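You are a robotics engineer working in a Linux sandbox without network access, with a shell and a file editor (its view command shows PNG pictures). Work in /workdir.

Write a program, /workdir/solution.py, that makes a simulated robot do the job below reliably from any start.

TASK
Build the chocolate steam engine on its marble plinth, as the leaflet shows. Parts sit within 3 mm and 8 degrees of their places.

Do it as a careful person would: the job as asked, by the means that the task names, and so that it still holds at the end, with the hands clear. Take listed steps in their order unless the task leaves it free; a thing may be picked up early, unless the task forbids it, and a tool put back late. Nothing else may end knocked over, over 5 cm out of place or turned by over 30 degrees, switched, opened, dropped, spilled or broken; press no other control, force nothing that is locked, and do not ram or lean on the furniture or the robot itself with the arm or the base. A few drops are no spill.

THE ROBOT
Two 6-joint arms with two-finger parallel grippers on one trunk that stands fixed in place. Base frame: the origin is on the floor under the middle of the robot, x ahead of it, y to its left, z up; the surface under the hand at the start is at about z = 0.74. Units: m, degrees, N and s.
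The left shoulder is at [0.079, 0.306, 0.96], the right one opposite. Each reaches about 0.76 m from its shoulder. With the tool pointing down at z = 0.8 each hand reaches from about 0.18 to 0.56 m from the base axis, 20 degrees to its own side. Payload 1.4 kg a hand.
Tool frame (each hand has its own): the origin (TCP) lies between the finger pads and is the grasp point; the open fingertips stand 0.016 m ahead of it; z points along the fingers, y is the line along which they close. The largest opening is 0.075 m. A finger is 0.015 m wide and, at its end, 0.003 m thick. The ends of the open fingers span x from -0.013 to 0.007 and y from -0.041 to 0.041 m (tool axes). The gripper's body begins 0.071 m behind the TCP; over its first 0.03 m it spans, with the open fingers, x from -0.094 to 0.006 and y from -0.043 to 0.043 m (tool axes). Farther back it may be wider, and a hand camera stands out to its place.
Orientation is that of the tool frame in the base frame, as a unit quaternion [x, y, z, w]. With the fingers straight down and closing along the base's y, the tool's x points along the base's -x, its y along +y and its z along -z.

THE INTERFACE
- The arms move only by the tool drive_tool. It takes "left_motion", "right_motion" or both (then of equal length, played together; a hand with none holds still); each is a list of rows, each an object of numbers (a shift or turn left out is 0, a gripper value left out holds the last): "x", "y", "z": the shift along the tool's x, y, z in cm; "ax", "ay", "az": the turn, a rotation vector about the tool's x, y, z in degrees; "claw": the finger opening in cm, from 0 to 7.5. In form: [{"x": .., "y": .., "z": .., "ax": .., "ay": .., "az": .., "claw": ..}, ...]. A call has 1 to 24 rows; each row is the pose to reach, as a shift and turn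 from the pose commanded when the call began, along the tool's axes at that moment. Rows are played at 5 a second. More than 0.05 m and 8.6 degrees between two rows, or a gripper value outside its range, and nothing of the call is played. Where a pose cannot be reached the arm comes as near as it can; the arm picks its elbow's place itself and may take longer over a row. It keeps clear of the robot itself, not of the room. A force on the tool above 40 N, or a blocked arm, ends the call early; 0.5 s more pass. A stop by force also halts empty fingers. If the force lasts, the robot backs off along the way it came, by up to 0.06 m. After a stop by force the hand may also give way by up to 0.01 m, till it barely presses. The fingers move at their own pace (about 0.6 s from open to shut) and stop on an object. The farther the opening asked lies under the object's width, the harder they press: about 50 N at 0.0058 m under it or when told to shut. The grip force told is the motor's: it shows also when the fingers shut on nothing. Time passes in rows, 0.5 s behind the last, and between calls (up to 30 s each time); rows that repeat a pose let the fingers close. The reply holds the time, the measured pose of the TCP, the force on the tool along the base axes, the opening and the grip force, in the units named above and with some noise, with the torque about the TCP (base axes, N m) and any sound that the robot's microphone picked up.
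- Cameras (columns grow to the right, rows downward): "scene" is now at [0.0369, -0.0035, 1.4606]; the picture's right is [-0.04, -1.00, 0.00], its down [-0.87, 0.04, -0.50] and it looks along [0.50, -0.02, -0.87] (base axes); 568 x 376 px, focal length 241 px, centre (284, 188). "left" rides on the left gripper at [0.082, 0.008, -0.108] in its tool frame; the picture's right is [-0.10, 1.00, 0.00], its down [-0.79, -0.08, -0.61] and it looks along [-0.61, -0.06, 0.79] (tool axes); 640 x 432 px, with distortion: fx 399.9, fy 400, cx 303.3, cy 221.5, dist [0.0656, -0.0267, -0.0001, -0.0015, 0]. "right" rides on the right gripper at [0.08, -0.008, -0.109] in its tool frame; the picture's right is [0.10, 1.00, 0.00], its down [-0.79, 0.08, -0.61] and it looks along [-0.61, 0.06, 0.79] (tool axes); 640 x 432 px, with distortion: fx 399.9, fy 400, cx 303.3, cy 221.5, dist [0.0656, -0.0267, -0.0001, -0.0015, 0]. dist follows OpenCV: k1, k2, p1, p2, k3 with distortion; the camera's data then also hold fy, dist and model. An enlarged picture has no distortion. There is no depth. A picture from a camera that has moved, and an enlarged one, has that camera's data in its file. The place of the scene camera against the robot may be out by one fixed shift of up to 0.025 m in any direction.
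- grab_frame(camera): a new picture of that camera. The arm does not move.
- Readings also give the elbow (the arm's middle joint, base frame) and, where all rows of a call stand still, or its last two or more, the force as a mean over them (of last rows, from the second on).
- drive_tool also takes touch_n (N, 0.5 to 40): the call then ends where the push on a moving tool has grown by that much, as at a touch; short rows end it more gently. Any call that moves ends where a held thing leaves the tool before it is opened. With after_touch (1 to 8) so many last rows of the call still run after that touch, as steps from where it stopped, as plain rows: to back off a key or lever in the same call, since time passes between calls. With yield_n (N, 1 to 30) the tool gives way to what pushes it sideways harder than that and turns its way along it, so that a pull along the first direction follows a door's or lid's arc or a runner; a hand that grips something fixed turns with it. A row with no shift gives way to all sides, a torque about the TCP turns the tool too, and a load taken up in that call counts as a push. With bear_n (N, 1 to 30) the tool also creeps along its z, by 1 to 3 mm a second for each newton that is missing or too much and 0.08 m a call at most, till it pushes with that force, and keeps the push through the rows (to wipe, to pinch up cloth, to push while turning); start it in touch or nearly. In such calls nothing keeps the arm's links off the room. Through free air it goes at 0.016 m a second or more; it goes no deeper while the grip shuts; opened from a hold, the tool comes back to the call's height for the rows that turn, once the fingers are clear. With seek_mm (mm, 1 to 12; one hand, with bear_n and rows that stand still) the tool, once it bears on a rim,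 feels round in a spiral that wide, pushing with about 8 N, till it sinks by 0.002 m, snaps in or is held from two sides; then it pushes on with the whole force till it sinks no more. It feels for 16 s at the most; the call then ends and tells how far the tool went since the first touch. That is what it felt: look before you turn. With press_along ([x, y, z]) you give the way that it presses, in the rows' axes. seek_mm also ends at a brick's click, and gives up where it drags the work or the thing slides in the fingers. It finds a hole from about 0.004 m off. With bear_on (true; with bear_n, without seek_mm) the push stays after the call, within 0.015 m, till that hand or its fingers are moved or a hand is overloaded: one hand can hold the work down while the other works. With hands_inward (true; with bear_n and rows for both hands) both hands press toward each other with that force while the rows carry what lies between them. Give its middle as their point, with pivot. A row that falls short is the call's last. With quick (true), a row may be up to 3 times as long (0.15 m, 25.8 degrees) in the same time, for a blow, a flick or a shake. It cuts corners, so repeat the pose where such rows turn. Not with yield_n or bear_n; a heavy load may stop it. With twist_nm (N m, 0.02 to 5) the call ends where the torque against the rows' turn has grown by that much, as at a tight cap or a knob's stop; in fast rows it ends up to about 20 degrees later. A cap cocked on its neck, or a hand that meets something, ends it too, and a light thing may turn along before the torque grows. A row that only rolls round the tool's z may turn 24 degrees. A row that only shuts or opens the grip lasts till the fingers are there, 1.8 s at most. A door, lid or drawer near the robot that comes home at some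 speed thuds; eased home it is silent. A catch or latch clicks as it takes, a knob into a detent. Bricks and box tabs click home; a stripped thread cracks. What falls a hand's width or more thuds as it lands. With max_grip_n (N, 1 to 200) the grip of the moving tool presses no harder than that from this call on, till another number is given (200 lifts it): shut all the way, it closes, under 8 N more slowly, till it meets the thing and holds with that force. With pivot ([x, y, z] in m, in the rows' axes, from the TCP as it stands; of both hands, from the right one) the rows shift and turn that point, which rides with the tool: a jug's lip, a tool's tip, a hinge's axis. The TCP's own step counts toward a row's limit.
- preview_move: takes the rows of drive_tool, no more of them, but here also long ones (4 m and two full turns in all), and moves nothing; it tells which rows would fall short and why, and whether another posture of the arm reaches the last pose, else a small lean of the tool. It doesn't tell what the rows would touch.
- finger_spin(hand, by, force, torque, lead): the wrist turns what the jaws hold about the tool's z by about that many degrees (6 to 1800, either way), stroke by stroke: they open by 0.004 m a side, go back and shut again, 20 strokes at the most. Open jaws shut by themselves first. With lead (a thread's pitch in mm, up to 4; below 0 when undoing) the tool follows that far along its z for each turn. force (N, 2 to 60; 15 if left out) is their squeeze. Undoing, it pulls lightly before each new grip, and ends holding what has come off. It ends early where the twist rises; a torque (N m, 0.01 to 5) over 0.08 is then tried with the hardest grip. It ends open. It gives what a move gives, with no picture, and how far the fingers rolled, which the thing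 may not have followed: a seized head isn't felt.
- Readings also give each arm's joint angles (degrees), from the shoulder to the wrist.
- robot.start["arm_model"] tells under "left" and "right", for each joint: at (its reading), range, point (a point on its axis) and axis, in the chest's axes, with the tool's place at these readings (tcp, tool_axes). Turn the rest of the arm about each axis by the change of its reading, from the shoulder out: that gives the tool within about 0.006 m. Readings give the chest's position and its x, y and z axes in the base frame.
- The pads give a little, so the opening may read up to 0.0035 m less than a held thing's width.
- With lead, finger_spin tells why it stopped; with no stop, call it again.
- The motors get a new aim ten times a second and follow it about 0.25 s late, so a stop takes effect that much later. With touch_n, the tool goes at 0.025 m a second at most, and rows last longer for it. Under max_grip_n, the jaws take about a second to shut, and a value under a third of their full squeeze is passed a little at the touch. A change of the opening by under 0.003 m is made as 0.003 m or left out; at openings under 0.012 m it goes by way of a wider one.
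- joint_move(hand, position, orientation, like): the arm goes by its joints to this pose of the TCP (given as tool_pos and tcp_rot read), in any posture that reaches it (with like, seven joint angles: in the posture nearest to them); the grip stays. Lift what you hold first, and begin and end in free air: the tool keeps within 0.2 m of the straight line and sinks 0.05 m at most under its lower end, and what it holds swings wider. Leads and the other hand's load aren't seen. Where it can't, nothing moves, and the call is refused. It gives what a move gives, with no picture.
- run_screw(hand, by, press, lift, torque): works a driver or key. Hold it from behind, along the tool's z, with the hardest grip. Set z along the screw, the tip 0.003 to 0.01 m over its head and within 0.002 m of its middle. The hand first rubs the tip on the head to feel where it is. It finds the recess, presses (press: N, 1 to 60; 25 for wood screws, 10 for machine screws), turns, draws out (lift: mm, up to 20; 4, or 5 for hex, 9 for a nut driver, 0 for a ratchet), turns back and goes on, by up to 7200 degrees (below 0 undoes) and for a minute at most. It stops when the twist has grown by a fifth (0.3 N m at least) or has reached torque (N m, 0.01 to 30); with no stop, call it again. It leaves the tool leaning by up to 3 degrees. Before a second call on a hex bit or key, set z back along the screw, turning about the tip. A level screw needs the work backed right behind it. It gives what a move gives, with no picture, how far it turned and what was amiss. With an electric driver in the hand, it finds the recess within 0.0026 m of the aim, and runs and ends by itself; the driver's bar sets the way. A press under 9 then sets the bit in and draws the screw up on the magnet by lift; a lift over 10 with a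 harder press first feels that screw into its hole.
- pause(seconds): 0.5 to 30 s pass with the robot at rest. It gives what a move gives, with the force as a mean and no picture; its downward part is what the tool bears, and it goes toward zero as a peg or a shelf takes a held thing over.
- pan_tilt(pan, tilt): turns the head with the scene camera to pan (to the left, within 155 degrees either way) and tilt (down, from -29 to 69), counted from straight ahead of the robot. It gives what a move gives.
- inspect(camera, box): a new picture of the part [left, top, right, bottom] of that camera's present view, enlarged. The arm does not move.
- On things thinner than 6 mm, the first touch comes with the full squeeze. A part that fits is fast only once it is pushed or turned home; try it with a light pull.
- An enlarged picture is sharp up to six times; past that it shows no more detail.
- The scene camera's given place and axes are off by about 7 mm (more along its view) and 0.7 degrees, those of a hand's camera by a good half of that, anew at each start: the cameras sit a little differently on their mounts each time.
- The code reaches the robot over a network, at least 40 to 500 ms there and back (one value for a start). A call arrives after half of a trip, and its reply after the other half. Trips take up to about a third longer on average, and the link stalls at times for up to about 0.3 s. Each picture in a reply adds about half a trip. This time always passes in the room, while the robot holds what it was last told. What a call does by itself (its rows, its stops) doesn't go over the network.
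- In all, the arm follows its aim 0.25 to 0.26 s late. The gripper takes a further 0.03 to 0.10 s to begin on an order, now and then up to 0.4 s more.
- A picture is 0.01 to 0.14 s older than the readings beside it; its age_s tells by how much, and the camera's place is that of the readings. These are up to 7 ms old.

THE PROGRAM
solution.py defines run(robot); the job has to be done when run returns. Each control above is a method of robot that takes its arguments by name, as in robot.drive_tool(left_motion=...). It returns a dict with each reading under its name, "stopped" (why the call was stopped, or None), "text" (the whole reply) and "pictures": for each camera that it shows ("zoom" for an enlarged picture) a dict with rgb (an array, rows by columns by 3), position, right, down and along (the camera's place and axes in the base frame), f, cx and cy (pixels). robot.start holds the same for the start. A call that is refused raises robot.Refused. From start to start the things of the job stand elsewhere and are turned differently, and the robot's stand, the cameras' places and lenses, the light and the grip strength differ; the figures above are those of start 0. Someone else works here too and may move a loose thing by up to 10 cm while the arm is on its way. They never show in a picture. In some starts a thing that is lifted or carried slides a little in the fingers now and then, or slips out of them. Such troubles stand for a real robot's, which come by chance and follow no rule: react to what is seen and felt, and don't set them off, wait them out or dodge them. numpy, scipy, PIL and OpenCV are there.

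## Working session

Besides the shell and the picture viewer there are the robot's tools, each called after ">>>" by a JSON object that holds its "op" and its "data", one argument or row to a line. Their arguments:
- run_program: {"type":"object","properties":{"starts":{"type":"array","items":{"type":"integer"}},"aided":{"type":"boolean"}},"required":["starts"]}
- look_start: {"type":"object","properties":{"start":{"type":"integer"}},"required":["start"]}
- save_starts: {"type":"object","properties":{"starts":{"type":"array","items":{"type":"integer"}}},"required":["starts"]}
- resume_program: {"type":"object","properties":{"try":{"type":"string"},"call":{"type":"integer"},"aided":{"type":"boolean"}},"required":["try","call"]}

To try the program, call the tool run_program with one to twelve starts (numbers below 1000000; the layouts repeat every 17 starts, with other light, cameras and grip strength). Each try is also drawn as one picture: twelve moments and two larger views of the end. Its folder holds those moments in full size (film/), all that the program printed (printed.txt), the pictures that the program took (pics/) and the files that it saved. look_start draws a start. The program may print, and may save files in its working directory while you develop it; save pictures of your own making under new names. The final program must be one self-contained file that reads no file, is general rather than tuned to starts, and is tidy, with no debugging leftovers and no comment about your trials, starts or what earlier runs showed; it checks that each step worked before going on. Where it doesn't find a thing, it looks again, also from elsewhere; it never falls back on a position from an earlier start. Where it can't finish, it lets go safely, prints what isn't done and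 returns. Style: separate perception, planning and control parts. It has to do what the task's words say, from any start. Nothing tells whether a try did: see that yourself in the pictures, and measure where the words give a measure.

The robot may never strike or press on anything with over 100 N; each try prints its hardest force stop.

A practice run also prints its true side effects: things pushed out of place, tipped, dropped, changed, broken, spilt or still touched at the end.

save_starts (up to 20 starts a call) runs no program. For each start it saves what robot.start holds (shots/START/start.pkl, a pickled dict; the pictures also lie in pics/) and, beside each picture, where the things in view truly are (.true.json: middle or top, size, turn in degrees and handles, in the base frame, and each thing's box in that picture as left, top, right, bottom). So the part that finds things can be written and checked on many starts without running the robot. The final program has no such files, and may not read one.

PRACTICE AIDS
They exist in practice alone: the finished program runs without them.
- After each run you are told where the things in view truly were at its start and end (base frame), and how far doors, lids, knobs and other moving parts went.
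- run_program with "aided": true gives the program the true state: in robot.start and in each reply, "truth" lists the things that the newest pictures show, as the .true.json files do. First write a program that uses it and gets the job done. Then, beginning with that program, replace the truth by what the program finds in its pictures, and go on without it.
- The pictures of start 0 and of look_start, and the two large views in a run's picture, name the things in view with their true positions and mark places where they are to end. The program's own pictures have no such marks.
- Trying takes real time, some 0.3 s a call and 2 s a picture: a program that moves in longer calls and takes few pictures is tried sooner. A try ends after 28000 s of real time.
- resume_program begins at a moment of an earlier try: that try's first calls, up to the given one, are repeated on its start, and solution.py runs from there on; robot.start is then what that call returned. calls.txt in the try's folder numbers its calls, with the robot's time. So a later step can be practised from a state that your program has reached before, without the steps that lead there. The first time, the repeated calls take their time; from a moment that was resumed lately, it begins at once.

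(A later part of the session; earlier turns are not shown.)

```bash
cd /workdir && cat src/70_control.py src/62_paths.py
```

```text
# ======================================================================================
# Control: the head and the arms
# ======================================================================================

class Trouble(Exception):
    """A step has not worked out; the job goes on from a fresh look."""


class SceneChanged(Trouble):
    """Something doesn't lie where it is believed to."""


class Rig:
    """The robot, with its latest readings."""

    def __init__(self, robot):
        self.robot, self.readings = robot, dict(robot.start)

    def call(self, control, **arguments):
        try:
            reply = getattr(self.robot, control)(**arguments)
        except self.robot.Refused as refusal:
            raise Trouble(f"{control} was refused: {refusal}") from refusal
        self.readings.update(reply)
        return reply

    def picture(self, camera, box):
        return self.call("inspect", camera=camera, box=[float(edge) for edge in box])["pictures"]["zoom"]

    def frame_size(self, camera):
        return np.array(self.robot.start["pictures"][camera]["rgb"].shape[1::-1])

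    def enlarged(self, camera, pixel, zoom):
        """A picture of the part of the camera's view round that pixel."""
        size = self.frame_size(camera)
        corner = np.clip(pixel - size / zoom / 2, 0, size - size / zoom)
        return self.picture(camera, [*corner, *(corner + size / zoom)])


class Head:
    """Takes in the whole table with the scene camera."""
    ZOOM, TILT = 3, 56

    def __init__(self, rig):
        self.rig, self.camera = rig, None

    def view(self):
        if self.camera is None:
            self.rig.call("pan_tilt", pan=0, tilt=self.TILT)
        self.rig.call("pause", seconds=0.5)
        whole = self.rig.call("grab_frame", camera="scene")["pictures"]["scene"]
        if self.camera is None:
            self.camera = Body(camera_pose(whole["position"], whole["right"], whole["along"]), None,
                               spread_of(15 * MM, 0.7 * DEG))
        corners = apply(inv(self.camera.pose), [(x, y, TABLE_Z) for x in (0.2, 0.95) for y in (-0.66, 0.76)])
        pixels = corners[:, :2] / corners[:, 2:] * whole["f"] + (whole["cx"], whole["cy"])
        size = self.rig.frame_size("scene")
        low, high, tile = np.maximum(pixels.min(0), 0), np.minimum(pixels.max(0), size), size / self.ZOOM
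        centres = [np.linspace(a + t / 2, b - t / 2, int(np.ceil((b - a) / t))) for a, b, t in zip(low, high, tile)]
        tiles = [self.rig.enlarged("scene", np.array(centre), self.ZOOM) for centre in itertools.product(*centres)]
        rgb, f, centre = stitch(whole, tiles, self.ZOOM)
        return View(rgb, f, centre, self.camera, table_tint(rgb))


class Arm:
    """Moves one arm to true poses, and takes pictures with its camera. held is a part given in the tool frame."""
    ZOOM = 2
    JOINT_LAG = np.array([0.13, 0.35, 0.18, 0.15, 0.19, 0.18]) * DEG
    JOINT_STIFFNESS = np.array([80, 80, 80, 14, 13, 13])
    MOST_BIAS = np.repeat([12 * MM, 3 * DEG], 3)

    def __init__(self, rig, side):
        self.rig, self.side, self.model = rig, side, ArmModel(side)
        self.held, self.held_width, self.load, self.tint = None, 0.0, 0.0, None
        self.command, self.bias, self.bias_doubt = self.reading, np.zeros(6), 0.5

    def _read(self, name):
        return self.rig.readings[f"{self.side}_{name}"]

    @property
    def reading(self):
        return pose(Rotation.from_quat(self._read("tcp_rot")).as_matrix(), self._read("tool_pos"))

    @property
    def q(self):
        return inverse(self.side, self.reading)[0]

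    @property
    def tool(self):
        return self.model.tool(self.q)

    @property
    def gap(self):
        return self._read("finger_gap")

    @property
    def point(self):
        """The point of the tool that matters most."""
        return self.held.centre if self.held else PAD

    def _joints(self, poses):
        return np.array([self.model.nearest_joints(T, self.point) for T in poses])

    def _play(self, commands, opening=None, **options):
        """Play rows to these poses. The robot counts them from its last command, so that is kept track of."""
        pairs = list(zip([self.command, *commands], commands))
        counts = [int(np.max(np.divide(pose_gap(a, b), (48 * MM, 8 * DEG)))) + 1 for a, b in pairs]
        commands = np.vstack([blend(a, b, np.arange(1, n + 1) / n) for (a, b), n in zip(pairs, counts)])
        claw = {} if opening is None else {"claw": 100 * float(opening)}
        for part in np.array_split(commands, -(-len(commands) // 24)):
            steps = pose_step(inv(self.command) @ part) * np.repeat([100, 1 / DEG], 3)
            rows = [dict(zip(("x", "y", "z", "ax", "ay", "az"), step.tolist()), **claw) for step in steps]
            reply = self.rig.call("drive_tool", **{f"{self.side}_motion": rows}, **options)
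            stop = reply["stopped"] or ("as far as the arm can" in reply["text"] and "out of reach")
            self.command, self.bias_doubt = (self.reading, 0.8) if stop else (part[-1], self.bias_doubt)
            if self.held and self.gap < self.held_width - 5 * MM:
                kind, self.held, self.load = self.held.kind, None, 0.0
                raise Trouble(f"the {kind.name} has slipped out of the fingers")
            if stop:
                raise Trouble(f"the {self.side} arm was stopped: {stop}")

    def _sag(self, q):
        """How far the joints give way, at these readings, to each newton that pulls the held part down."""
        nudged = forward(self.side, q[:, None] + 1e-4 * np.eye(7, 6, -1))
        heights = apply(nudged, [self.point])[..., 0, 2]
        return (heights[:, 1:] - heights[:, :1]) / 1e-4 / self.JOINT_STIFFNESS

    def _drive(self, q, opening=None, free=True, **options):
        """Go through rows of joint readings, leading each joint by what friction and load hold it back.

        What is missed at the end of a move in free air is put down, in part, to the last command or the load.
        """
        leads = [np.zeros(6)]
        for step in np.diff([self.q, *q], axis=0):
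            leads.append(np.clip(leads[-1] + step, -self.JOINT_LAG, self.JOINT_LAG))
        led = forward(self.side, q + leads[1:] + self.load * self._sag(q))
        led = inverse(self.side, pose(rot(self.bias[3:]) @ led[:, :3, :3], led[:, :3, 3] + self.bias[:3]))[0]
        self._play(forward(self.side, within_limits(led, 0.3 * DEG)), opening, **options)
        if free:
            wanted, got = forward(self.side, q[-1]), self.reading
            self.bias += self.bias_doubt * np.r_[wanted[:3, 3] - got[:3, 3], rotvec(wanted[:3, :3] @ got[:3, :3].T)]
            self.bias = np.clip(self.bias, -self.MOST_BIAS, self.MOST_BIAS)
            self.bias_doubt = max(self.bias_doubt / (1 + self.bias_doubt), 0.25)

    def _follow(self, q, stride, opening=None, **options):
        """Go through these joint readings by at most stride a row, easing in and out."""
        poses = forward(self.side, q)
        distance, angle = pose_gap(poses[:-1], poses[1:])
        progress = np.r_[0, np.cumsum(np.maximum(distance / stride, angle / (7 * DEG)) + 1e-9)]
        rows = int(np.ceil(progress[-1])) + 2
        weights = np.minimum(np.minimum(np.arange(rows) + 1, rows - np.arange(rows)), 2)
        marks = progress[-1] * np.cumsum(weights) / weights.sum()
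        along = np.stack([np.interp(marks, progress, joint) for joint in q.T], 1)
        for part in np.array_split(along, -(-rows // 23)):
            self._drive(np.vstack([part, part[-1]]), opening, **options)

    def balls(self, opening):
        balls = hand_balls(opening)
        if self.held:
            carried = part_balls(self.held.shape)
            balls = np.vstack([balls, np.column_stack([apply(self.held.pose, carried[:, :3]), carried[:, 3]])])
        return balls

    def travel(self, goal, things, opening=None, margin=18 * MM):
        """Go to the joint readings goal on a way that is clear of the things."""
        goal = within_limits(goal, 1.5 * DEG)
        way = free_way(self.model, self.q, goal, self.balls(max(self.gap, opening or 0)), things + [TRUNK], margin)
        if way is None:
            raise Trouble(f"there is no free way for the {self.side} arm")
        self._follow(way, (30 if self.held else 40) * MM, opening)

    def line(self, goal, stride=10 * MM, **options):
        """Go straight to a true pose."""
        self._follow(np.vstack([self.q, self._joints(blend(self.tool, goal, np.arange(1, 9) / 8))]), stride, **options)

    def miss(self, goal, point=PAD):
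        """How far a point given in the tool frame is from where the goal has it, and the turn that is left."""
        return apply(goal, point) - apply(self.tool, point), pose_gap(self.tool, goal)[1]

    def settle(self, goal, across, up, point=PAD, turn=0.8 * DEG, tries=3):
        """Make up for the joints' friction and sag, till the tool is that near to a true pose; tells whether it is."""
        for attempt in range(tries + 1):
            offset, angle = self.miss(goal, point)
            if np.linalg.norm(offset[:2]) < across and abs(offset[2]) < up and angle < turn:
                return True
            if attempt >= 2 and np.linalg.norm(offset) > 6 * MM:
                raise Trouble(f"the {self.side} arm doesn't get where it should")
            if attempt < tries:
                self._drive(self._joints(blend(self.tool, goal, [0.5, 1]))[[0, 1, 1, 1]])
        return False

    def bear(self, load):
        """Stay in place, pulling the held part straight up with that many newtons; below 0 that presses it down."""
        self.load = load
        self._drive(np.array([self.q] * 4), free=False)

    def hold(self, part):
        """Take note of the part between the shut fingers, and take up its weight."""
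        self.held, self.held_width, self.load = part, self.gap, part.kind.weight_n

    def open(self, opening):
        self.held, self.load, self.bias_doubt = None, 0.0, 0.6
        self._play(np.array([self.command] * 4), min(opening, WIDEST))

    def close(self, force):
        self._play(np.array([self.command] * 2), 0, max_grip_n=force)
        self.rig.call("pause", seconds=0.5)
        self.bias_doubt = 0.7

    def view(self, focus=None, bare=False):
        """What the hand camera sees, in finer detail round the focus; bare leaves the hand itself in the picture."""
        self.rig.call("pause", seconds=0.5)
        whole = self.rig.picture(self.side, [0, 0, *self.rig.frame_size(self.side)])
        camera = self.model.camera(self.q)
        local = apply(inv(camera.pose), self.tool[:3, 3] if focus is None else focus)
        pixel = local[:2] / max(local[2], 0.05) * whole["f"] + (whole["cx"], whole["cy"])
        rgb, f, centre = stitch(whole, [self.rig.enlarged(self.side, pixel, self.ZOOM)], self.ZOOM)
        if bare:
            tints = [table_tint(rgb)] + [self.tint] * (self.tint is not None)
            self.tint = max(tints, key=lambda tint: tint[1] - tint[0])
            return View(rgb, f, centre, Body(self.model.mount), self.tint)
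        to_camera = inv(self.model.mount)
        riders = [Body(to_camera, shape) for shape in finger_shapes(self.gap)]
        if self.held:
            riders.append(Body(to_camera @ self.held.pose, self.held.shape))
        return View(rgb, f, centre, camera, self.tint, riders)


# ======================================================================================
# Planning: free ways for an arm, and places to look from
# ======================================================================================

def parked(side):
    """Joint angles at which the arm is beside the table, out of the other's way and the scene camera's."""
    return np.array([80 if side == "left" else -80, -10, 112, 70, 0, 0]) * DEG


def joint_line(vias, step=1.5 * DEG):
    parts = [np.linspace(a, b, int(np.abs(b - a).max() / step) + 2)[1:] for a, b in zip(vias, vias[1:])]
    return np.vstack([vias[0]] + parts)


def free_way(model, start, goal, balls, obstacles, margin):
    """Joint readings from start to goal, as low as keeps the balls on the tool that margin clear; None if none does.

    Near both ends the way may be as close to things as the ends themselves are.
    """
    ends = model.tool(np.array([start, goal]))
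    at_ends = np.minimum(clearance(ends, balls, obstacles, margin), margin) - 1 * MM
    radial = unit((ends[:, :3, 3] - ARM_BASE[model.side]) * (1, 1, 0))
    best, best_slack = None, -margin / 2
    for level, inward in itertools.product(TABLE_Z + np.array([0, 90, 130, 170, 220, 280]) * MM, (0, 0.06, 0.14)):
        raised = moved(ends, np.maximum(level - ends[:, 2, 3:], 0) * Z - inward * radial)
        vias = within_limits(model.joints(raised, 1)[0], 3 * DEG) if level > TABLE_Z or inward else []
        way = joint_line([start, *vias, goal])
        tools = model.tool(way)
        from_ends = np.linalg.norm(tools[:, None, :3, 3] - ends[:, :3, 3], axis=-1)
        needed = np.minimum((at_ends + 0.2 * from_ends).min(1), margin)
        slack = (clearance(tools, balls, obstacles, margin) - needed).min()
        if slack >= 0:
            return way
        if slack > best_slack:
            best, best_slack = way, slack
    return best


def clear_above(model, tool, balls, obstacles):
    """Joint readings that put the tool just high enough over that pose to be well clear, or as high as it reaches."""
    raised = moved(tool, (LIFT + np.arange(5)[:, None] * 12 * MM) * Z)
    q, room = model.joints(raised)
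    reached = max(np.cumprod(room > 3 * DEG).sum(), 1)
    return q[clearance(raised[:reached], balls, obstacles, 14 * MM).argmax()]


def viewpoints(model, target, distance, obstacles, count, margin, blockers=()):
    """Joint readings at which the hand camera has the target above the fingers and not behind the blockers.

    They are as unlike each other, and the readings of the last look, as may be.
    """
    outward = np.arctan2(*(target - ARM_BASE[model.side])[1::-1])
    swing, tilt, roll = np.reshape(np.meshgrid(np.arange(-45, 46, 15), np.arange(-15, 61, 15), np.arange(-105, 106, 15)),
                                   (3, -1, 1)) * DEG
    R = rot((outward + swing) * Z) @ rot((np.pi / 2 - tilt) * Y) @ rot(roll * X) @ TOOL_AT_ZERO
    tools = pose(R, target - R @ apply(model.mount, distance * unit([0, -0.25, 1])))
    q, room = model.joints(tools, 1)
    sights = unit((tools @ model.mount)[:, :3, 3] - target)
    fine = np.flatnonzero((room > 10 * DEG) & (np.abs(q[:, 4]) < 50 * DEG) & (sights[:, 2] > 0.35))
    if len(fine):
        fine = fine[clearance(tools[fine], hand_balls(WIDEST)[::3], obstacles, margin) >= margin - 1e-9]
    if not len(fine):
        return []
    q, sights = q[fine], sights[fine]
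    lines = shift(target + np.linspace(15 * MM, 120 * MM, 12)[:, None, None] * sights)
    worth = 2 * sights[:, 2] - 3 * (clearance(lines, np.zeros((1, 4)), blockers, 4 * MM, False).min(0) < 3 * MM)
    last_sight = unit((model.tool(model.last_q) @ model.mount)[:3, 3] - target)
    traits, chosen = np.hstack([q, 3 * sights]), [np.r_[model.last_q, 3 * last_sight]]
    for _ in range(count):
        novelty = np.linalg.norm(traits[:, None] - chosen, axis=-1).min(1)
        chosen.append(traits[np.argmax(np.minimum(novelty, 2.5) + worth - 0.1 * np.abs(q[:, 4:]).sum(1))])
    return [trait[:6] for trait in chosen[1:]]
```

```bash
cd /workdir && cat src/60_grasping.py
```

```text
# ======================================================================================
# Planning: grasps, and chains of them from where a part lies to its seat
# ======================================================================================

HOVER, LIFT, MOST_DROP = 45 * MM, 35 * MM, 6 * MM
SPARE_TO_TAKE, SPARE_TO_LEAVE = 10 * MM, 5 * MM
WIDEST, PAD = 75 * MM, 8 * MM * Z
PAD_DEPTHS = (13, 0.6), (9, 0.2), (4, 0.0), (-2, 0.0)  # where the pads press, in mm ahead of the TCP, and the cost
REGRASP_COST, FAILURE_COST = 4.0, 8.0


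def clearance(poses, balls, bodies, far, table=True):
    """For each pose, the least distance (at most far) of the balls that ride on it from the bodies and the table."""
    points = apply(poses, balls[:, :3])
    room = np.minimum(points[..., 2] - TABLE_Z - balls[:, 3] if table else np.full(points.shape[:-1], far), far)
    limit = np.broadcast_to(far + balls[:, 3], room.shape).ravel()
    flat = points.reshape(-1, 3)
    low, high = flat.min(0) - limit.max(), flat.max(0) + limit.max()
    for body in bodies:
        corners = body.corners
        if (corners.max(0) > low).all() and (corners.min(0) < high).all():
            distance = body.shape.distance(apply(inv(body.pose), flat), limit)
            room = np.minimum(room, distance.reshape(room.shape) - balls[:, 3])
    return room.min(-1)


def part_balls(shape):
    points = shape.surface_points(max(5 * MM, shape.radius / 9))
    return np.column_stack([points, np.zeros(len(points))])


def way_out(tools):
    """The direction in which open fingers come to a part and leave it."""
    return unit(Z - tools[..., :3, 2])


def moved(T, by):
    return shift(by) @ T


def drawn_back(tools, distance):
    return moved(tools, distance * way_out(tools))


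@dataclass(eq=False)
class Grasp:
    """The tool's pose in the part's frame; risk is the cost of its coming off if that pose is missed.

    askew is how the part turns, in the tool frame, as the fingers close.
    """
    tool: np.ndarray
    width: float
    cost: float = 0.0
    risk: float = 0.0
    askew: np.ndarray = field(default_factory=lambda: np.eye(4))
    spare: float = SPARE_TO_TAKE

    @property
    def opening(self):
        return min(self.width + self.spare, WIDEST)


def overlap(shape, point, axis, width, tools):
    """By how much each of these tool poses may be missed before a pad is off the face that it is to press."""
    ways = turns_about(Y, 24)[:, :3, 2].T
    pad = np.array([(x, 0, z) for z, *ends in FINGER[:5, :3] for x in ends]) * MM
    margins = []
    for side in BOTH:
        contact = point + side * axis * width / 2
        pieces = [piece for piece in shape.pieces if np.maximum(piece.low - contact, contact - piece.high).max() < 8 * MM]
        heights = [side * (piece.corners - contact) @ axis for piece in pieces]
        face = np.vstack([piece.corners[height > -0.7 * MM] for piece, height in zip(pieces, heights)])
        margins.append((pad @ ways).max(0) - (apply(inv(tools), face) @ ways).min(1))
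    return np.min(margins, (0, 2))


@functools.cache
def grasps_of(kind, step):
    """All ways, step apart, to pinch a part so that only the pads touch it."""
    grasps = []
    for point, axis, width, cost in kind.pinches:
        point, width, across = np.array(point) * MM, width * MM, unit(np.cross(axis, Z if abs(axis[2]) < 0.7 else Y))
        around = rot(np.arange(0, 2 * np.pi - 1e-6, step)[:, None] * axis) @ np.stack([across, axis, np.cross(across, axis)], 1)
        for depth, shallow in PAD_DEPTHS:
            tools = pose(around, point) @ shift(np.array([0.3 * (13 - depth) - 1, 0, -depth]) * MM)
            tools = tools[clearance(tools, hand_balls(width), [Body(np.eye(4), kind.shape)], 1 * MM, False) > -0.8 * MM]
            if len(tools):
                risks = 3 * np.maximum(1 - overlap(kind.shape, point, axis, width, tools) / (12 * MM), 0) ** 2
                grasps += [Grasp(tool, width, cost + shallow, risk) for tool, risk in zip(tools, risks)]
    return grasps


def heights_above_table(tools, openings):
    """A quick estimate of how high the fingertips, and the hand's body with its camera, are."""
    up, height = tools[..., 2, :3], tools[..., 2, 3] - TABLE_Z
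    tips = np.array([(3.5, 0, 15.5), (-6, 0, 13), (-18, 0, 0), (6, 0, 12)]) * MM
    bulk = np.array([(x, s * y, z) for x, y, z in ((-95, 45, -62), (6, 45, -62), (98, 18, -110)) for s in BOTH]) * MM
    return height + (up @ tips.T).min(-1) - np.abs(up[..., 1]) * openings / 2, height + (up @ bulk.T).min(-1)


def stakes(T):
    """How much more a failed grasp counts where the part might be pushed out of reach."""
    out = min(np.linalg.norm((T[:3, 3] - base)[:2]) for base in ARM_BASE.values())
    return np.interp(out, (0.56, 0.68), (1, 6))


def hazard(risks, bulk_heights, room):
    """What may spoil the taking of a part: little overlap, the camera close to the table, the arm at its limits."""
    return risks + 1.5 * np.maximum(1 - bulk_heights / (12 * MM), 0) ** 2 + np.maximum(1 - room / (10 * DEG), 0) ** 2


def reaching_grasps(T, kind, models, most=400):
    """For a part at the edge of reach: the best pinches in fine steps, which may also come at it askew."""
    grasps = grasps_of(kind, 3 * DEG)
    turns = np.array([(a, 0, b) for a in range(-30, 31, 10) for b in range(-30, 31, 10) if np.hypot(a, b) < 33]) * DEG
    askew, angles = shift(PAD) @ pose(rot(turns)) @ shift(-PAD), np.linalg.norm(turns, axis=1)
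    square = T @ kind.symmetries[:, None] @ np.array([g.tool for g in grasps])
    outward = np.max([square[..., :3, 2] @ unit((T[:3, 3] - base) * (1, 1, 0)) for base in ARM_BASE.values()], 0)
    s, g = np.nonzero((square[..., 2, 2] < -0.1) & (outward > 0.3))
    tools = square[s, g, None] @ askew
    widths, costs, risks = np.array([(grasp.width, grasp.cost, grasp.risk) for grasp in grasps]).T[..., None]
    spares, risks = SPARE_TO_TAKE + 0.7 * np.minimum(widths, 40 * MM) * angles, risks + (angles / (25 * DEG)) ** 2
    tips, bulk = heights_above_table(tools, (widths + spares)[g])
    k, a = np.nonzero((tips > 1 * MM) & (bulk > 1 * MM))
    room = np.max([m.joints(tools[k, a], 1)[1] for m in models], 0)
    best = np.full(spares.shape, np.inf)
    np.minimum.at(best, (g[k], a), np.where(room > 2 * DEG, hazard(risks[g[k], a], bulk[k, a], room), np.inf))
    chosen = np.argsort(stakes(T) * best + costs, axis=None)[:min(most, np.isfinite(best).sum())]
    return [Grasp(grasps[k].tool, grasps[k].width, grasps[k].cost, risks[k, a], askew[a], spares[k, a])
            for k, a in zip(*np.unravel_index(chosen, best.shape))]


def crowding(room, wanted, least):
    return np.where(room > least, ((wanted - room) / (2.5 * MM)) ** 2, np.inf)


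class Station:
    """A pose at which the part is taken or left, with the cost of each arm, grasp and symmetry there.

    The costs begin as low estimates; check works out the real ones of those that matter.
    """

    def __init__(self, planner, T, fee=0.0, seat=None, source=False):
        self.planner, self.pose, self.fee, self.seat, self.source = planner, T, fee, seat, source
        self.final = seat is not None
        self.frames = planner.taking if source else planner.holding
        self.openings = planner.openings if source else planner.widths + SPARE_TO_LEAVE
        self.least_height = -0.5 * MM if source or seat else -MOST_DROP
        self.cost = np.full((len(SIDES), len(self.frames), len(planner.kind.symmetries)), np.inf, np.float32)
        self.checked = np.zeros(self.cost.shape, bool)
        g, s = np.nonzero(np.einsum("sj,gj->gs", (T @ planner.kind.symmetries)[:, 2, :3], self.frames[:, :3, 2]) < -0.15)
        high = np.minimum(*heights_above_table(self.tools(g, s), self.openings[g])) > self.least_height - 1 * MM
        g, s = g[high], s[high]
        tools = self.tools(g, s)
        for arm, model in enumerate(planner.models):
            q, room = inverse(model.side, moved(tools, -model.state[model.SHIFT]))
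            fine = (room > -8 * DEG) & (np.abs(q[:, 4]) < 75 * DEG)
            self.cost[arm, g[fine], s[fine]] = 0.9 * self.posture_costs(g, tools, q, room + 8 * DEG)[fine]
        self.best, self.batch = self.cost.min(-1), 12

    def tools(self, g, s):
        return self.pose @ self.planner.kind.symmetries[s] @ self.frames[g]

    def posture_costs(self, g, tools, q, room):
        """Upright hands with room at all joints work best; over a seat the camera should see well what matters."""
        tilt = np.arccos(np.clip(-tools[:, 2, 2], -1, 1))
        cost = (tilt / (45 * DEG)) ** 2 + (q[:, 4] / (55 * DEG)) ** 4 + 2 * np.maximum(1 - room / (15 * DEG), 0) ** 2
        if self.source:
            bulk = heights_above_table(tools, self.openings[g])[1]
            return cost + stakes(self.pose) * hazard(self.planner.risks[g], bulk, room)
        if self.seat:
            sight = tools[:, :3, :3] @ unit(nominal_mount("left")[:3, 3] * (1, 0, 1))
            tight = self.pose[:3, :3] @ self.seat.tight
            return cost + 2 * np.maximum(1 - sight[:, 2] / 0.6, 0) ** 2 + 8 * np.sum(np.cross(tools[:, :3, 1], tight) ** 2, 1)
        return cost

    def check(self, arm, priority):
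        """Work out the real costs of the most promising unchecked choices of that arm."""
        order = np.where(self.checked[arm], np.inf, self.cost[arm] + priority[:, None])
        self.batch = min(2 * self.batch, 200)
        chosen = np.argsort(order, axis=None)[:self.batch]
        g, s = np.unravel_index(chosen[np.isfinite(order.ravel()[chosen])], order.shape)
        self.cost[arm, g, s] = np.maximum(self.real_costs(arm, g, self.tools(g, s)), self.cost[arm, g, s])
        self.checked[arm, g, s], self.best = True, self.cost.min(-1)

    def real_costs(self, arm, g, tools):
        """What it costs that arm to come to these tool poses with these grasps, and to go away again."""
        planner, way = self.planner, way_out(tools)
        sweep = np.stack([moved(tools, by) for by in (0 * way, 0.2 * HOVER * way, 0.5 * HOVER * way, HOVER * way,
                                                      0.4 * LIFT * Z, LIFT * Z)])
        q, room = planner.models[arm].joints(sweep[[0, 3, 5]], 1)
        cost = self.posture_costs(g, tools, q[0], room.min(0)) + FAILURE_COST * planner.failures_near(arm, tools)
        cost[(room.min(0) < 2 * DEG) | (np.abs(q[..., 4]).max(0) > 70 * DEG)] = np.inf
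        sizes = np.round(np.column_stack([planner.widths[g], self.openings[g]]), 3)
        for width, opening in np.unique(sizes[np.isfinite(cost)], axis=0):
            these, shut, apart = np.flatnonzero((sizes == (width, opening)).all(1)), hand_balls(width), hand_balls(opening)
            for poses, balls, bodies, wanted, least in (
                    (sweep[:1], apart, planner.boards, 3 * MM, self.least_height),
                    (sweep[[0, 4, 5]], shut, planner.obstacles, 5 * MM, planner.least_room),
                    (sweep[:4], apart, [Body(self.pose, planner.kind.shape)], 1.5 * MM, -0.6 * MM),
                    (sweep[:4], apart, planner.obstacles, 3 * MM, -2.5 * MM if self.seat else 0)):
                these = these[np.isfinite(cost[these])]
                if len(these):
                    room = clearance(poses[:, these], balls, bodies, wanted, bodies is planner.boards).min(0)
                    cost[these] += crowding(room, wanted, least)
        return cost

    def choice(self, arm, g):
        """The best symmetry for that arm and grasp."""
        return int(self.cost[arm, g].argmin())


@dataclass(eq=False)
class Transfer:
    """One carry of a part: the arm, its grasp, the tool's pose to take it, and the part's pose where it is left."""
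    side: str
    grasp: Grasp
    symmetry: np.ndarray
    goal: np.ndarray
    seat: Seat
    cost: float

    def taking(self, thing):
        return thing.pose @ self.symmetry @ self.grasp.tool @ self.grasp.askew

    def grip(self, thing, tool):
        """The part's pose in the tool frame once the fingers, closing at that pose, have squared and centred it."""
        planned = self.symmetry @ self.grasp.tool
        found = inv(tool) @ thing.pose @ planned
        squared = shift(PAD) @ pose(turn_between(found[:3, 1], Y)) @ shift(-PAD) @ found
        return moved(squared, -squared[1, 3] * Y) @ inv(planned)


class TransferPlanner:
    """Finds the cheapest chain of carries, by way of free places on the table, and gives the first of them."""

    def __init__(self, scene, models, thing, seats, failures=(), favoured=None):
        self.scene, self.models, self.thing, self.kind, self.seats = scene, models, thing, thing.kind, seats
        self.boards = [t for t in scene.things if t.kind is BOARD]
        self.obstacles = [t for t in scene.without(thing) if t.kind is not BOARD] + [TRUNK]
        self.failures, self.least_room = failures, -0.3 * MM
        self.arm_fee = np.array([[0.0 if favoured in (None, side) else 0.4] for side in SIDES])
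        corners = thing.corners
        self.sunk = max((floor_height(corners, self.boards) - corners[:, 2]).max(), 0) * Z

    def failures_near(self, arm, tools):
        """How often this arm has failed at nearly each of these poses."""
        gaps = [pose_gap(tools, T) for side, T in self.failures if side == SIDES[arm]]
        return sum((distance < 8 * MM) & (angle < 20 * DEG) for distance, angle in gaps)

    def _use(self, grasps):
        self.grasps = grasps
        self.holding = np.array([g.tool for g in grasps])
        self.taking = np.array([g.tool @ g.askew for g in grasps])
        self.widths, self.openings, self.fees, self.risks = np.array([(g.width, g.opening, g.cost, g.risk) for g in grasps]).T

    def _source(self):
        return Station(self, moved(self.thing.pose, self.sunk), source=True)

    def _table_stations(self, rests):
        """For each pose of rest and each region of the table, the place with the most room round the part."""
        balls = part_balls(self.kind.shape)
        boards, others = self.boards, self.obstacles
        x, y = np.meshgrid(np.linspace(0.29, 0.62, 12), np.linspace(-0.5, 0.5, 36))
        places = np.stack([x, y, 0 * x], -1).reshape(6, 6, 3, 4, 3).swapaxes(1, 2).reshape(18, 24, 3)
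        places[..., 2] = floor_height(places, boards)
        stations = []
        for rest in rests:
            poses = moved(rest, places)
            outline = apply(poses, self.kind.shape.centre + 1.3 * (balls[::3, :3] - self.kind.shape.centre))
            flat = (floor_height(outline, boards) == places[..., 2:]).all(-1) & (outline[..., 0].min(-1) > 0.23)
            room = np.zeros(flat.shape)
            room[flat] = clearance(poses[flat], balls[::3], others, 50 * MM, False)
            fees = 2 * (1 - room / (50 * MM)) ** 2 + 0.5 * (places[..., 2] > TABLE_Z) + 2 * (rest[2, 2] < 0.9)
            fees[room < 15 * MM] = np.inf
            stations += [Station(self, poses[region, k], fees[region, k] + REGRASP_COST)
                         for region, k in enumerate(fees.argmin(1)) if np.isfinite(fees[region, k])]
        return stations

    def _cheapest(self, start, stations):
        """The cheapest chain by the present costs, as (station, arm, grasp, cost of the rest of the chain by grasp)."""
        best = np.array([station.best for station in stations])
        fees = np.array([station.fee for station in stations])[:, None, None]
        final = np.array([station.final for station in stations])
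        leaving = [np.where(final[:, None, None], best + fees, np.inf)]
        for _ in range(0 if final.all() else 3):
            onward = (best + self.fees + self.risks + leaving[-1].min(0)).min((1, 2), keepdims=True)
            leaving.append(best + fees + np.where(final[:, None, None], 0, onward))
        chain, here, taking = [], None, start + self.arm_fee
        for options in reversed(leaving):
            total = taking + self.fees + options
            k, arm, g = np.unravel_index(total.argmin(), total.shape)
            chain.append((here, stations[k], arm, g, total[k, arm, g], (self.fees + options[k])[arm],
                          (self.fees + taking)[arm]))
            here, taking = stations[k], best[k] + self.risks
            if here.final:
                break
        return chain

    def _solve(self, source, start, stations):
        for _ in range(300):
            chain = self._cheapest(source.best if source else start, stations)
            if not np.isfinite(chain[0][4]):
                return None
            unchecked = [(station, arm, priority) for origin, goal, arm, g, _, after, before in chain
                         for station, priority in ((origin or source, after), (goal, before))
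                         if station and not station.checked[arm, g, station.choice(arm, g)]]
            if not unchecked:
                _, goal, arm, g, cost = chain[0][:5]
                symmetries = self.kind.symmetries
                return Transfer(SIDES[arm], self.grasps[g], symmetries[source.choice(arm, g) if source else 0],
                                goal.pose @ symmetries[goal.choice(arm, g)], goal.seat, float(cost))
            for station, arm, priority in unchecked:
                station.check(arm, priority)
        return None

    def allows(self, transfer):
        """Whether the part, as it lies now, can still be taken as that carry has it."""
        self._use([transfer.grasp])
        tool = moved(transfer.taking(self.thing), self.sunk)
        return self._source().real_costs(SIDES.index(transfer.side), [0], tool[None])[0] < transfer.cost + 1

    def plan(self, in_hand=None):
        """The first carry, or None. in_hand is the (side, grasp) that already holds the part.

        A part in the hand that has no way to a seat is to be left on the table.
        """
        self.least_room = -1.5 * MM if in_hand else -0.3 * MM
        rests = list(self.kind.rests(self.kind.downs, 30 * DEG))
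        stages = [(15, [], REGRASP_COST + 2), (15, rests[:1], 12), (5, rests[:1], 40), (15, rests, np.inf)]
        plans = []
        for step, rests, good_enough in stages:
            grasps = grasps_of(self.kind, step * DEG)
            if in_hand:
                grasps = [in_hand[1]] + grasps
            elif good_enough > 12 and stakes(self.thing.pose) > 1:
                grasps = grasps + reaching_grasps(moved(self.thing.pose, self.sunk), self.kind, self.models)
            self._use(grasps)
            source = None if in_hand else self._source()
            start = np.full((len(SIDES), len(grasps)), np.inf)
            if in_hand:
                start[SIDES.index(in_hand[0]), 0] = 0
            stations = [Station(self, moved(self.scene.seat_pose(seat), height * MM * Z), (height / 5) ** 2, seat)
                        for seat in self.seats for height in (0, *seat.slides)]
            stations += self._table_stations(np.concatenate(rests)) if rests else []
            plans += filter(None, [self._solve(source, start, stations)])
            if plans and min(p.cost for p in plans) < good_enough:
                break
        if in_hand and not plans:
            for station in stations:
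                station.final = True
            return self._solve(None, start, stations)
        return min(plans, key=lambda p: p.cost, default=None)
```

```bash
cd /workdir && cat src/10_geometry.py src/20_kinematics.py src/40_catalogue.py
```

```text
import functools
import itertools
from dataclasses import dataclass, field

import cv2
import numpy as np
from scipy.optimize import least_squares, linprog
from scipy.spatial.transform import Rotation

MM = 1e-3
DEG = np.pi / 180
X, Y, Z = np.eye(3)


# ======================================================================================
# Geometry
# ======================================================================================

def unit(v):
    v = np.asarray(v, float)
    return v / np.maximum(np.linalg.norm(v, axis=-1, keepdims=True), 1e-12)


def rot(vector):
    """Rotation matrix (or a stack of them) of a rotation vector."""
    return Rotation.from_rotvec(np.reshape(vector, (-1, 3))).as_matrix().reshape(np.shape(vector) + (3,))


def rotvec(R):
    return Rotation.from_matrix(np.reshape(R, (-1, 3, 3))).as_rotvec().reshape(np.shape(R)[:-1])


def pose(R=np.eye(3), p=(0, 0, 0)):
    """4 x 4 pose (or a stack of them) from rotation and position."""
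    R, p = np.asarray(R, float), np.asarray(p, float)
    T = np.zeros(np.broadcast_shapes(R.shape[:-2], p.shape[:-1]) + (4, 4))
    T[..., :3, :3], T[..., :3, 3], T[..., 3, 3] = R, p, 1
    return T


def shift(p):
    return pose(p=p)


def inv(T):
    Rt = np.swapaxes(T[..., :3, :3], -1, -2)
    return pose(Rt, -(Rt @ T[..., :3, 3:])[..., 0])


def apply(T, points):
    return np.asarray(points) @ np.swapaxes(T[..., :3, :3], -1, -2) + (T[:3, 3] if T.ndim == 2 else T[..., None, :3, 3])


def step_pose(d):
    """Pose of a small step: three shifts and a rotation vector."""
    return pose(rot(d[..., 3:]), d[..., :3])


def pose_step(T):
    return np.concatenate([T[..., :3, 3], rotvec(T[..., :3, :3])], -1)


def turn_between(a, b):
    """The smallest rotation that takes direction a to direction b."""
    a, b = unit(a), unit(b)
    axis = np.cross(a, b)
    if np.linalg.norm(axis) < 1e-9 and a @ b < 0:
        axis = np.cross(a, X if abs(a[0]) < 0.9 else Y) * 1e-9
    return rot(unit(axis) * np.arctan2(np.linalg.norm(axis), a @ b))


def angle_between(a, b):
    return np.arccos(np.clip(np.sum(unit(a) * unit(b), -1), -1, 1))


def pose_gap(A, B):
    """Distance and angle between two poses."""
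    d = pose_step(inv(A) @ B)
    return np.linalg.norm(d[..., :3], axis=-1), np.linalg.norm(d[..., 3:], axis=-1)


def blend(A, B, share):
    """Poses on the straight way from A to B."""
    share = np.asarray(share, float)[..., None]
    turn = rotvec(A[:3, :3].T @ B[:3, :3])
    return pose(A[:3, :3] @ rot(share * turn), A[:3, 3] + share * (B[:3, 3] - A[:3, 3]))


# ======================================================================================
# Arm kinematics
# ======================================================================================

SIDES = ("left", "right")
ARM_BASE = {"left": np.array([0.06, 0.3, 0.96]), "right": np.array([0.06, -0.3, 0.96])}
SHOULDER_OUT, UPPER_ARM, FOREARM, WRIST_LINK = 0.02, 0.264, np.array([0.245, 0, 0.06]), 0.074
WRIST_TO_TCP = np.array([0.044, 0, 0.1663])
TOOL_AT_ZERO = np.array([[0, 0, 1], [0, 1, 0], [-1, 0, 0]], float)
# base yaw, shoulder, elbow, wrist pitch, wrist yaw, roll
JOINT_LOW = np.array([-140, -88, -90, -88, -88, -118]) * DEG
JOINT_HIGH = np.array([140, 118, 175, 88, 88, 118]) * DEG


def within_limits(q, margin):
    """The nearest joint angles that keep this margin from the limits, and a wider one from a straight elbow."""
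    return np.clip(q, np.where(np.arange(6) == 2, 15 * DEG + 3 * margin, JOINT_LOW + margin), JOINT_HIGH - margin)


def arm_chain(side, q):
    """Shoulder, elbow, wrist and hand centre (..., 4, 3) and the tool pose at joint angles q."""
    q = np.asarray(q, float)
    shape = q.shape[:-1]
    q = q.reshape(-1, 6)
    base = rot(q[:, :1] * Z)
    upper = base @ rot(q[:, 1:2] * Y)
    fore = upper @ rot((q[:, 2:3] - np.pi / 2) * Y)
    link = fore @ rot(q[:, 3:4] * Y)
    tool = link @ rot(q[:, 4:5] * Z) @ rot(q[:, 5:6] * X) @ TOOL_AT_ZERO
    steps = [ARM_BASE[side] + base @ X * SHOULDER_OUT, upper @ Z * UPPER_ARM, fore @ FOREARM, link @ X * WRIST_LINK]
    points = np.cumsum(np.stack(steps, 1), 1)
    return points.reshape(shape + (4, 3)), pose(tool, points[:, 3] + tool @ WRIST_TO_TCP).reshape(shape + (4, 4))


def forward(side, q):
    return arm_chain(side, q)[1]


def inverse(side, T):
    """Joint angles (elbow up) for tool poses, and the room left to the nearest limit (negative: out of reach).

    Each millimetre left to the arm's full stretch counts as a degree of room.
    """
    shape = T.shape[:-2]
    T = T.reshape(-1, 4, 4)
    centre = T[:, :3, 3] - T[:, :3, :3] @ WRIST_TO_TCP - ARM_BASE[side]
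    yaw = np.arctan2(centre[:, 1], centre[:, 0])
    M = rot(-yaw[:, None] * Z) @ T[:, :3, :3] @ TOOL_AT_ZERO.T
    pitch = np.arctan2(-M[:, 2, 0], M[:, 0, 0])
    out = np.hypot(centre[:, 0], centre[:, 1]) - SHOULDER_OUT - WRIST_LINK * np.cos(pitch)
    up = centre[:, 2] + WRIST_LINK * np.sin(pitch)
    fore, crank = np.linalg.norm(FOREARM), np.arctan2(FOREARM[2], FOREARM[0])
    cos_bend = (out ** 2 + up ** 2 - UPPER_ARM ** 2 - fore ** 2) / (2 * UPPER_ARM * fore)
    bend = np.arccos(np.clip(cos_bend, -1, np.cos(4 * DEG)))
    shoulder = np.arctan2(out, up) - np.arctan2(fore * np.sin(bend), UPPER_ARM + fore * np.cos(bend))
    elbow = bend + crank
    wrist = (pitch - shoulder - elbow + 1.5 * np.pi) % (2 * np.pi) - np.pi
    q = np.stack([yaw, shoulder, elbow, wrist, np.arcsin(np.clip(M[:, 1, 0], -1, 1)),
                  np.arctan2(-M[:, 1, 2], M[:, 1, 1])], -1)
    stretch_left = (UPPER_ARM + fore - np.hypot(out, up)) / MM * DEG
    room = np.minimum(np.minimum(q - JOINT_LOW, JOINT_HIGH - q).min(-1), stretch_left)
    return q.reshape(shape + (6,)), room.reshape(shape)


# ======================================================================================
# Catalogue: the parts, where the leaflet puts them, and the hand
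# (lengths in mm; x runs from the engine's front to its rear, z is up)
# ======================================================================================

TABLE_Z, BOARD_HEIGHT = 0.74, 6 * MM
BOTH = (-1, 1)


def peg(x, foot, top, radius):
    return turned([(foot, radius), (top - 1.6, radius), (top, radius - 1.6)], CREAM, (x, 0, 0), n=16)


def mirrored(side, a, b):
    return sorted((side * a, side * b))


def plinth_shape():
    pieces = [block(span(0, 250), span(0, 109.8), (0, 17.8), WHITE), block((108.8, 118.1), span(0, 59.3), (26, 40), RED)]
    pieces += [block(span(30.17 * (k - 3.5), 11.4), span(0, 80), (17.8, 20.8), MILK) for k in range(8)]
    pieces += [block(span(0, 236.2), span(22.6 * s, 7.4), (20.8, 24.9), DARK) for s in BOTH]
    for x in (slot + 8.4 * s for slot in AXLES for s in BOTH):
        outline = [(17.8, x - 3.15), (43.2, x - 3.15), (46.9, x), (43.2, x + 3.15), (17.8, x + 3.15)]
        pieces.append(prism(outline, span(0, 34.5), 1, DARK))
    for x in (-32.3, 26):
        pieces += [block(span(x, 15.7), span(0, 27.7), (17.8, 61), DARK), peg(x, 61, 69, 4.3)]
    return Shape(pieces)


def wheelset_shape():
    pieces = [turned([(-18.8, 4.3), (18.8, 4.3)], DARK, axis=1, n=16)]
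    for s in BOTH:
        pieces += [turned([(18.8 * s, 17), (25.2 * s, 17)], RED, axis=1, n=32),
                   turned([(25.2 * s, 4.9), (25.6 * s, 4.9)], GOLD, axis=1, n=12)]
    return Shape(pieces, Y)


def footplate_shape():
    pads = [((-67.7, -40.5), span(0, 22.3)), ((-20.4, 6.8), span(0, 22.3)), ((26.4, 37), (8, 19.65)),
            ((37, 59.4), span(0, 39.3)), ((71, 95.1), span(0, 45.3))]
    pieces = [block((-98.8, 101), span(0, 54), (0, 8.9), DARK), block((-101.1, -98.8), span(0, 54), (0, 8.9), RED),
              peg(-89.6, 8.9, 18, 3.7)]
    return Shape(pieces + [block(x, y, (8.9, 15.1), CREAM, bevel=1.5) for x, y in pads])


def boiler_shape():
    axis = dict(at=(0, 0, 26.3), axis=0, n=32)
    pieces = [turned([(-46, 19.7), (-44.8, 20.95), (44.8, 20.95), (46, 19.7)], MILK, **axis),
              turned([(-46.9, 16.9), (-45, 16.9)], DARK, **axis), block((-42.3, 41.2), span(0, 30.8), (0, 11.5), MILK)]
    pieces += [turned([(x - 1.55, 21.25), (x + 1.55, 21.25)], GOLD, **axis) for x in (-18, 12.2, 41.3)]
    for x in BOILER_PEGS:
        pieces += [turned([(40, 9.5), (48, 9.5)], MILK, (x, 0, 0), n=16), peg(x, 48, 57, 3.7)]
    return Shape(pieces)


def walls(length, width, thickness, heights, material):
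    x, y = length / 2, width / 2
    return [piece for s in BOTH for piece in (block(mirrored(s, x - thickness, x), (-y, y), heights, material),
                                              block((-x, x), mirrored(s, y - thickness, y), heights, material))]


def cab_shape():
    pieces = walls(42.2, 48.2, 3.75, (0, 29.9), RED) + walls(42.2, 48.2, 3.75, (47.3, 56), RED)
    for s, t in itertools.product(BOTH, BOTH):
        pieces += [block(mirrored(s, 17.35, 21.1), mirrored(t, 14.4, 24.1), (29.9, 47.3), RED),
                   block(mirrored(s, 12.4, 21.1), mirrored(t, 20.35, 24.1), (29.9, 47.3), RED)]
    return Shape(pieces)


def bunker_shape():
    return Shape(walls(32.1, 53.1, 3.25, (0, 24), MILK) + [block(span(0, 31), span(0, 52), (7, 13), MILK),
                                                             block(span(0, 31), span(0, 2.4), (13, 19.4), MILK)])


def roof_shape():
    arch = [(-27, 5.8), (27, 5.8), (27, 11), (15.3, 15.8), (0, 17.9), (-15.3, 15.8), (-27, 11)]
    return Shape([prism(arch, span(0, 48), 0, CREAM), block(span(0, 33), span(0, 38.8), (0, 5.8), CREAM)])


def leaflet_shape():
    return Shape([prism([(0, 0), (267, 154), (267, 157), (0, 3)], span(0, 432), 1, WHITE)])


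def turns_about(axis, count):
    return pose(rot(np.arange(count)[:, None] * 2 * np.pi / count * axis))


@dataclass(eq=False)
class Kind:
    """A sort of part. A pinch is (point, closing axis, width, cost).

    It can be put down with any of downs pointing down, and may also come to lie with one of perches so.
    """
    name: str
    shape: Shape
    symmetries: np.ndarray
    downs: list
    pinches: list
    grip_n: float = 10
    weight_n: float = 0.1
    enough_support: float = 0.6
    perches: tuple = ()

    def nearest_twin(self, T, other):
        """Of the poses in which the part looks as it does at T, the one that is turned least from the other."""
        twins, axis = T @ self.symmetries, self.shape.spin_axis
        twin = twins[pose_gap(twins, other)[1].argmin()]
        if axis is None:
            return twin
        return pose(turn_between(other[:3, :3] @ axis, twin[:3, :3] @ axis) @ other[:3, :3], twin[:3, 3])

    def misfit(self, T, goal):
        """How far the part's middle at T is from where it is at the goal, and how far it is visibly turned."""
        offset = apply(T, self.shape.centre) - apply(goal, self.shape.centre)
        return offset, pose_gap(self.nearest_twin(T, goal), goal)[1]

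    def rests(self, downs, step):
        """For each way down, its poses of rest over the origin of a level floor, at distinct headings a step apart."""
        for down in downs:
            R = turn_between(down, -Z)
            middle = R @ self.shape.centre
            rest = pose(R, [-middle[0], -middle[1], -(self.shape.corners @ R[2]).min()])
            keeps_level = np.sum(self.symmetries[:, :3, :3] @ R[2] @ R[2] > 0.999)
            yield pose(rot(np.arange(0, 2 * np.pi / keeps_level - 1e-6, step)[:, None] * Z)) @ rest


def both_ways(pinches):
    return [(point, s * axis, width, cost) for point, axis, width, cost in pinches for s in BOTH]


def round_peg(point, width, cost):
    return [(point, axis, width, cost) for axis in turns_about(Z, 12)[:6, :3, 1]]


def box_pinches(length, width, heights):
    """Across the middle of a box at these (height, cost), and near its upper corners."""
    top = max(heights)[0] + 2
    return ([((0, 0, z), axis, size, cost) for axis, size in ((X, length), (Y, width)) for z, cost in heights]
            + [((s * (length / 2 - 6), 0, top), Y, width, 2) for s in BOTH]
            + [((0, s * (width / 2 - 6), top), X, length, 2) for s in BOTH])


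def round_kind(name, profiles, material, downs, pinches, slants=(), grip_n=8):
    """A turned part. A pinch is (height, width, cost); slants are the angles from upright at which it may perch."""
    shape = Shape([turned(profile, material) for profile in profiles], Z)
    length = shape.high[2] / MM
    pinches = [((0, 0, height), Y, width, cost) for height, width, cost in pinches]
    return Kind(name, shape, turns_about(Z, 24), downs, pinches + both_ways([((0, 0, length / 2), Z, length, 3)]), grip_n,
                perches=[rot(slant * DEG * Y) @ -Z for slant in slants])


AXLES, BOILER_PEGS = (-56.2, -8.1, 56.2), (-32.5, -2.35, 26.85)
ONCE, TWICE = turns_about(Z, 1), turns_about(Z, 2)
LEAFLET = Kind("leaflet", leaflet_shape(), ONCE, [-Z], [], enough_support=0.3)
BOARD = Kind("board", Shape([block(span(0, 270), span(0, 250), (0, 6), WHITE)]), TWICE, [-Z], [])
PLINTH = Kind("plinth", plinth_shape(), ONCE, [-Z], [])
WHEELSET = Kind("wheelset", wheelset_shape(), (TWICE[:, None] @ turns_about(Y, 24)).reshape(-1, 4, 4), [-Z, Y],
                [((0, 0, 0), Y, 51.2, 0), ((0, 21.8, 0), X, 34, 1), ((0, 0, 0), X, 8.4, 1)])
FOOTPLATE = Kind("footplate", footplate_shape(), ONCE, [-Z, Z, Y, -Y], both_ways(
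    [((2 + x, 0, 6), Y, 54, (x / 18) ** 2) for x in (0, -15, 15, -30, 30, -60, 60)]
    + [((-6.8, 0, z), X, 27.2, 3) for z in (12.6, 13.6)] + [((0, 0, 12.6), Y, 22.3, 4)]), 25, 1.4)
BOILER = Kind("boiler", boiler_shape(), ONCE, [-Z, X, -X, (0, 1, -0.26), (0, -1, -0.26)], both_ways(
    [((x, 0, 26.3), Y, 42, (x / 14) ** 2) for x in (0, -12, 12, -28, 28)]
    + [((0, 0, 26.3), rot(a * DEG * X) @ Y, 42, (a / 20) ** 2) for a in (-30, -15, 15, 30)]
    + [((-2.3, 0, 28.4), Z, 56.9, 3)] + round_peg((-2.3, 0, 53), 7.3, 4)), 25, 0.9)
CAB = Kind("cab", cab_shape(), TWICE, [-Z, Z, X, Y], box_pinches(42.2, 48.2, [(10, 0.5), (26, 0), (50, 0.5)])
           + [((s * 11, 22.2, 52), t * Y, 3.8, 4) for s in BOTH for t in BOTH]
           + [((19.2, s * 14, 52), t * X, 3.8, 4) for s in BOTH for t in BOTH], 12, 0.3)
BUNKER = Kind("bunker", bunker_shape(), TWICE, [-Z, Z, X, Y], box_pinches(32.1, 53.1, [(12, 0), (18, 0.3)]), 12, 0.2)
ROOF = Kind("roof", roof_shape(), TWICE, [-Z, Z, X],
            [((0, y, z), X, 48, (y / 12) ** 2) for y, z in ((0, 12.5), (-12, 12), (12, 12), (-20, 11), (20, 11))]
            + [((x, 0, 9), Y, 54, 1 + (x / 14) ** 2) for x in (0, -18, 18)], 12, 0.25)
FUNNEL = round_kind("funnel", [[(0, 8.9), (22, 8.9)], [(22, 8.9), (31.5, 12.65), (37.1, 13.05)]], DARK,
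                    [-Z, Z, (1, 0, -0.125)], [(33, 25.8, 0), (12, 17.8, 0)])
STEAM_DOME = round_kind("steam dome", [[(0, 11.5), (12.75, 11.5), (18.1, 9.5), (20.65, 6.3), (22, 1.8)]], GOLD,
                        [-Z, X], [(8, 23, 0), (11, 23, 1)], (110, 141, 165))
SAND_DOME = round_kind("sand dome", [[(0, 9), (13.1, 9), (17, 5.1)]], CREAM, [-Z, Z, X], [(8, 18, 0), (11, 18, 1)], (135,))
LAMP = round_kind("lamp", [[(0, 8), (15.8, 8), (21, 4.05)]], YELLOW, [-Z, Z, X], [(10, 16, 0), (13.5, 16, 0.7)], (127,))
TRUFFLE = round_kind("truffle", [[(0, 8.3), (2, 9.9), (15.5, 9.9), (21, 7.6), (22.7, 5.5), (24, 2.4)]], DARK, [-Z, X],
                     [(12, 20, 0), (16, 20, 0.3)], (113, 141, 180), 5)


@dataclass(eq=False)
class Seat:
    """Where a part goes on its carrier, and how far above that it first meets what guides it.

    slides are heights from which it may go home by itself where the fingers have no room; play is its room sideways;
    tight is an axis along which it fits so closely that the fingers should centre it.
    """
    kind: Kind
    carrier: Kind
    place: tuple
    entry: float
    slides: tuple = ()
    play: float = 1.2
    tight: tuple = (0, 0, 0)


STEPS = [[Seat(WHEELSET, PLINTH, (x, 0, 42), 20, tight=(0, 1, 0)) for x in AXLES],
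         [Seat(FOOTPLATE, PLINTH, (-4.1, 0, 61), 8)],
         [Seat(BOILER, FOOTPLATE, (-29.85, 0, 8.9), 6.5)],
         [Seat(BUNKER, FOOTPLATE, (83.1, 0, 8.9), 6.5), Seat(CAB, FOOTPLATE, (43, 0, 8.9), 6.5)],
         [Seat(LAMP, FOOTPLATE, (-89.6, 0, 8.9), 9.1, (4, 7))]
         + [Seat(kind, BOILER, (x, 0, 48), 9, (5,)) for kind, x in zip((FUNNEL, STEAM_DOME, SAND_DOME), BOILER_PEGS)],
         [Seat(TRUFFLE, BUNKER, (0, 12.3 * s, 13), 11, (3, 6, 9, 12, 15), 3) for s in BOTH],
         [Seat(ROOF, CAB, (0, 0, 50.2), 6)]]
SEATS = [seat for step in STEPS for seat in step]


@dataclass(eq=False)
class Thing(Body):
    """A body of a known kind; seat is where it sits on the engine, if it does."""
    kind: Kind = None
    seat: Seat = None

    def at(self, T, spread=None):
        return Thing(T, self.shape, spread, self.kind)


# Sections of a finger across the tool's z: z, least and greatest x, inner and outer face from the pad
FINGER = np.array([(16, -1, 4.4, 0, 2.9), (13, -6.9, 6, 0, 2.7), (0, -18.3, 6, 0, 5), (-10, -26.4, 6, 0.4, 6.7),
                   (-16, -31.4, 6, 0.7, 8.4), (-22, -36.1, 6, 0.9, 11.1), (-35, -52.4, 6, 2.8, 16.5),
                   (-46, -94, 6, 3, 26), (-62, -94, 6, 3.5, 28)])
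CAMERA_MOUNTS = {"left": ((80, 7.8, -108.5), (-0.098, 0.995, 0), (-0.609, -0.0595, 0.791)),
                 "right": ((80, -7.8, -109.5), (0.098, 0.995, 0), (-0.609, 0.0595, 0.791))}


def camera_pose(position, right, along):
    along = unit(along)
    down = unit(np.cross(along, right))
    return pose(np.stack([np.cross(down, along), down, along], 1), position)


def nominal_mount(side):
    position, right, along = CAMERA_MOUNTS[side]
    return camera_pose(np.array(position) * MM, right, along)


def finger_shapes(gap):
    """The tips, and the roots with the palm, of the two fingers at that opening (in m), in the tool frame."""
    tips, roots = [], [block((-95, 8), span(0, 140), (-85, -58), GREY)]
    for s in BOTH:
        rings = [rectangle((x0, x1), mirrored(s, gap / MM / 2 + inner, gap / MM / 2 + outer), z)
                 for z, x0, x1, inner, outer in FINGER]
        for k in range(len(rings) - 1):
            (tips if k < 6 else roots).append(Piece(rings[k:k + 2], GREY))
    return Shape(tips), Shape(roots)


def hand_balls(gap):
    """Balls (x, y, z, radius) that fill the hand at that opening (in m), with some spare away from the fingertips."""
    balls = []
    for z in (14.6, 12, 8, 4, 0, -5, -10, -16, -24, -35, -48):
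        x0, x1, inner, outer = [np.interp(-z, -FINGER[:, 0], column) for column in FINGER.T[1:]]
        radius = (outer - inner) / 2
        for x in np.linspace(x0 + radius, x1 - radius, int((x1 - x0) / max(4.5, 1.6 * radius)) + 1):
            balls += [(x, s * (gap / MM / 2 + inner + radius), z, radius) for s in BOTH]
    half = max(34, gap / MM / 2 + 20)
    balls += [(x, y, -73, 16) for x in np.linspace(-84, -5, 5) for y in np.linspace(-half, half, 6)]
    balls += [(-44, 0, z, 34) for z in (-105, -130, -155)] + [(-44, 0, -185, 50)]
    balls += [(x, 0, -122, 9) for x in (0, 18, 36, 54, 70)]
    for side in SIDES:
        corners = np.array(list(itertools.product(BOTH, BOTH, BOTH))) * 7 - 13 * Z
        balls += [(*corner, 7) for corner in apply(nominal_mount(side), corners * MM) / MM]
    return np.array(balls) * MM


TRUNK = Body(np.eye(4), Shape([block((-300, 175), span(0, 850), (500, 900), GREY)]
                              + [turned([(900, 70), (1030, 70)], GREY, (60, y, 0), n=12) for y in (-300, 300)]
                              + [turned([(900, 60), (1500, 60)], GREY, n=12)]))
```

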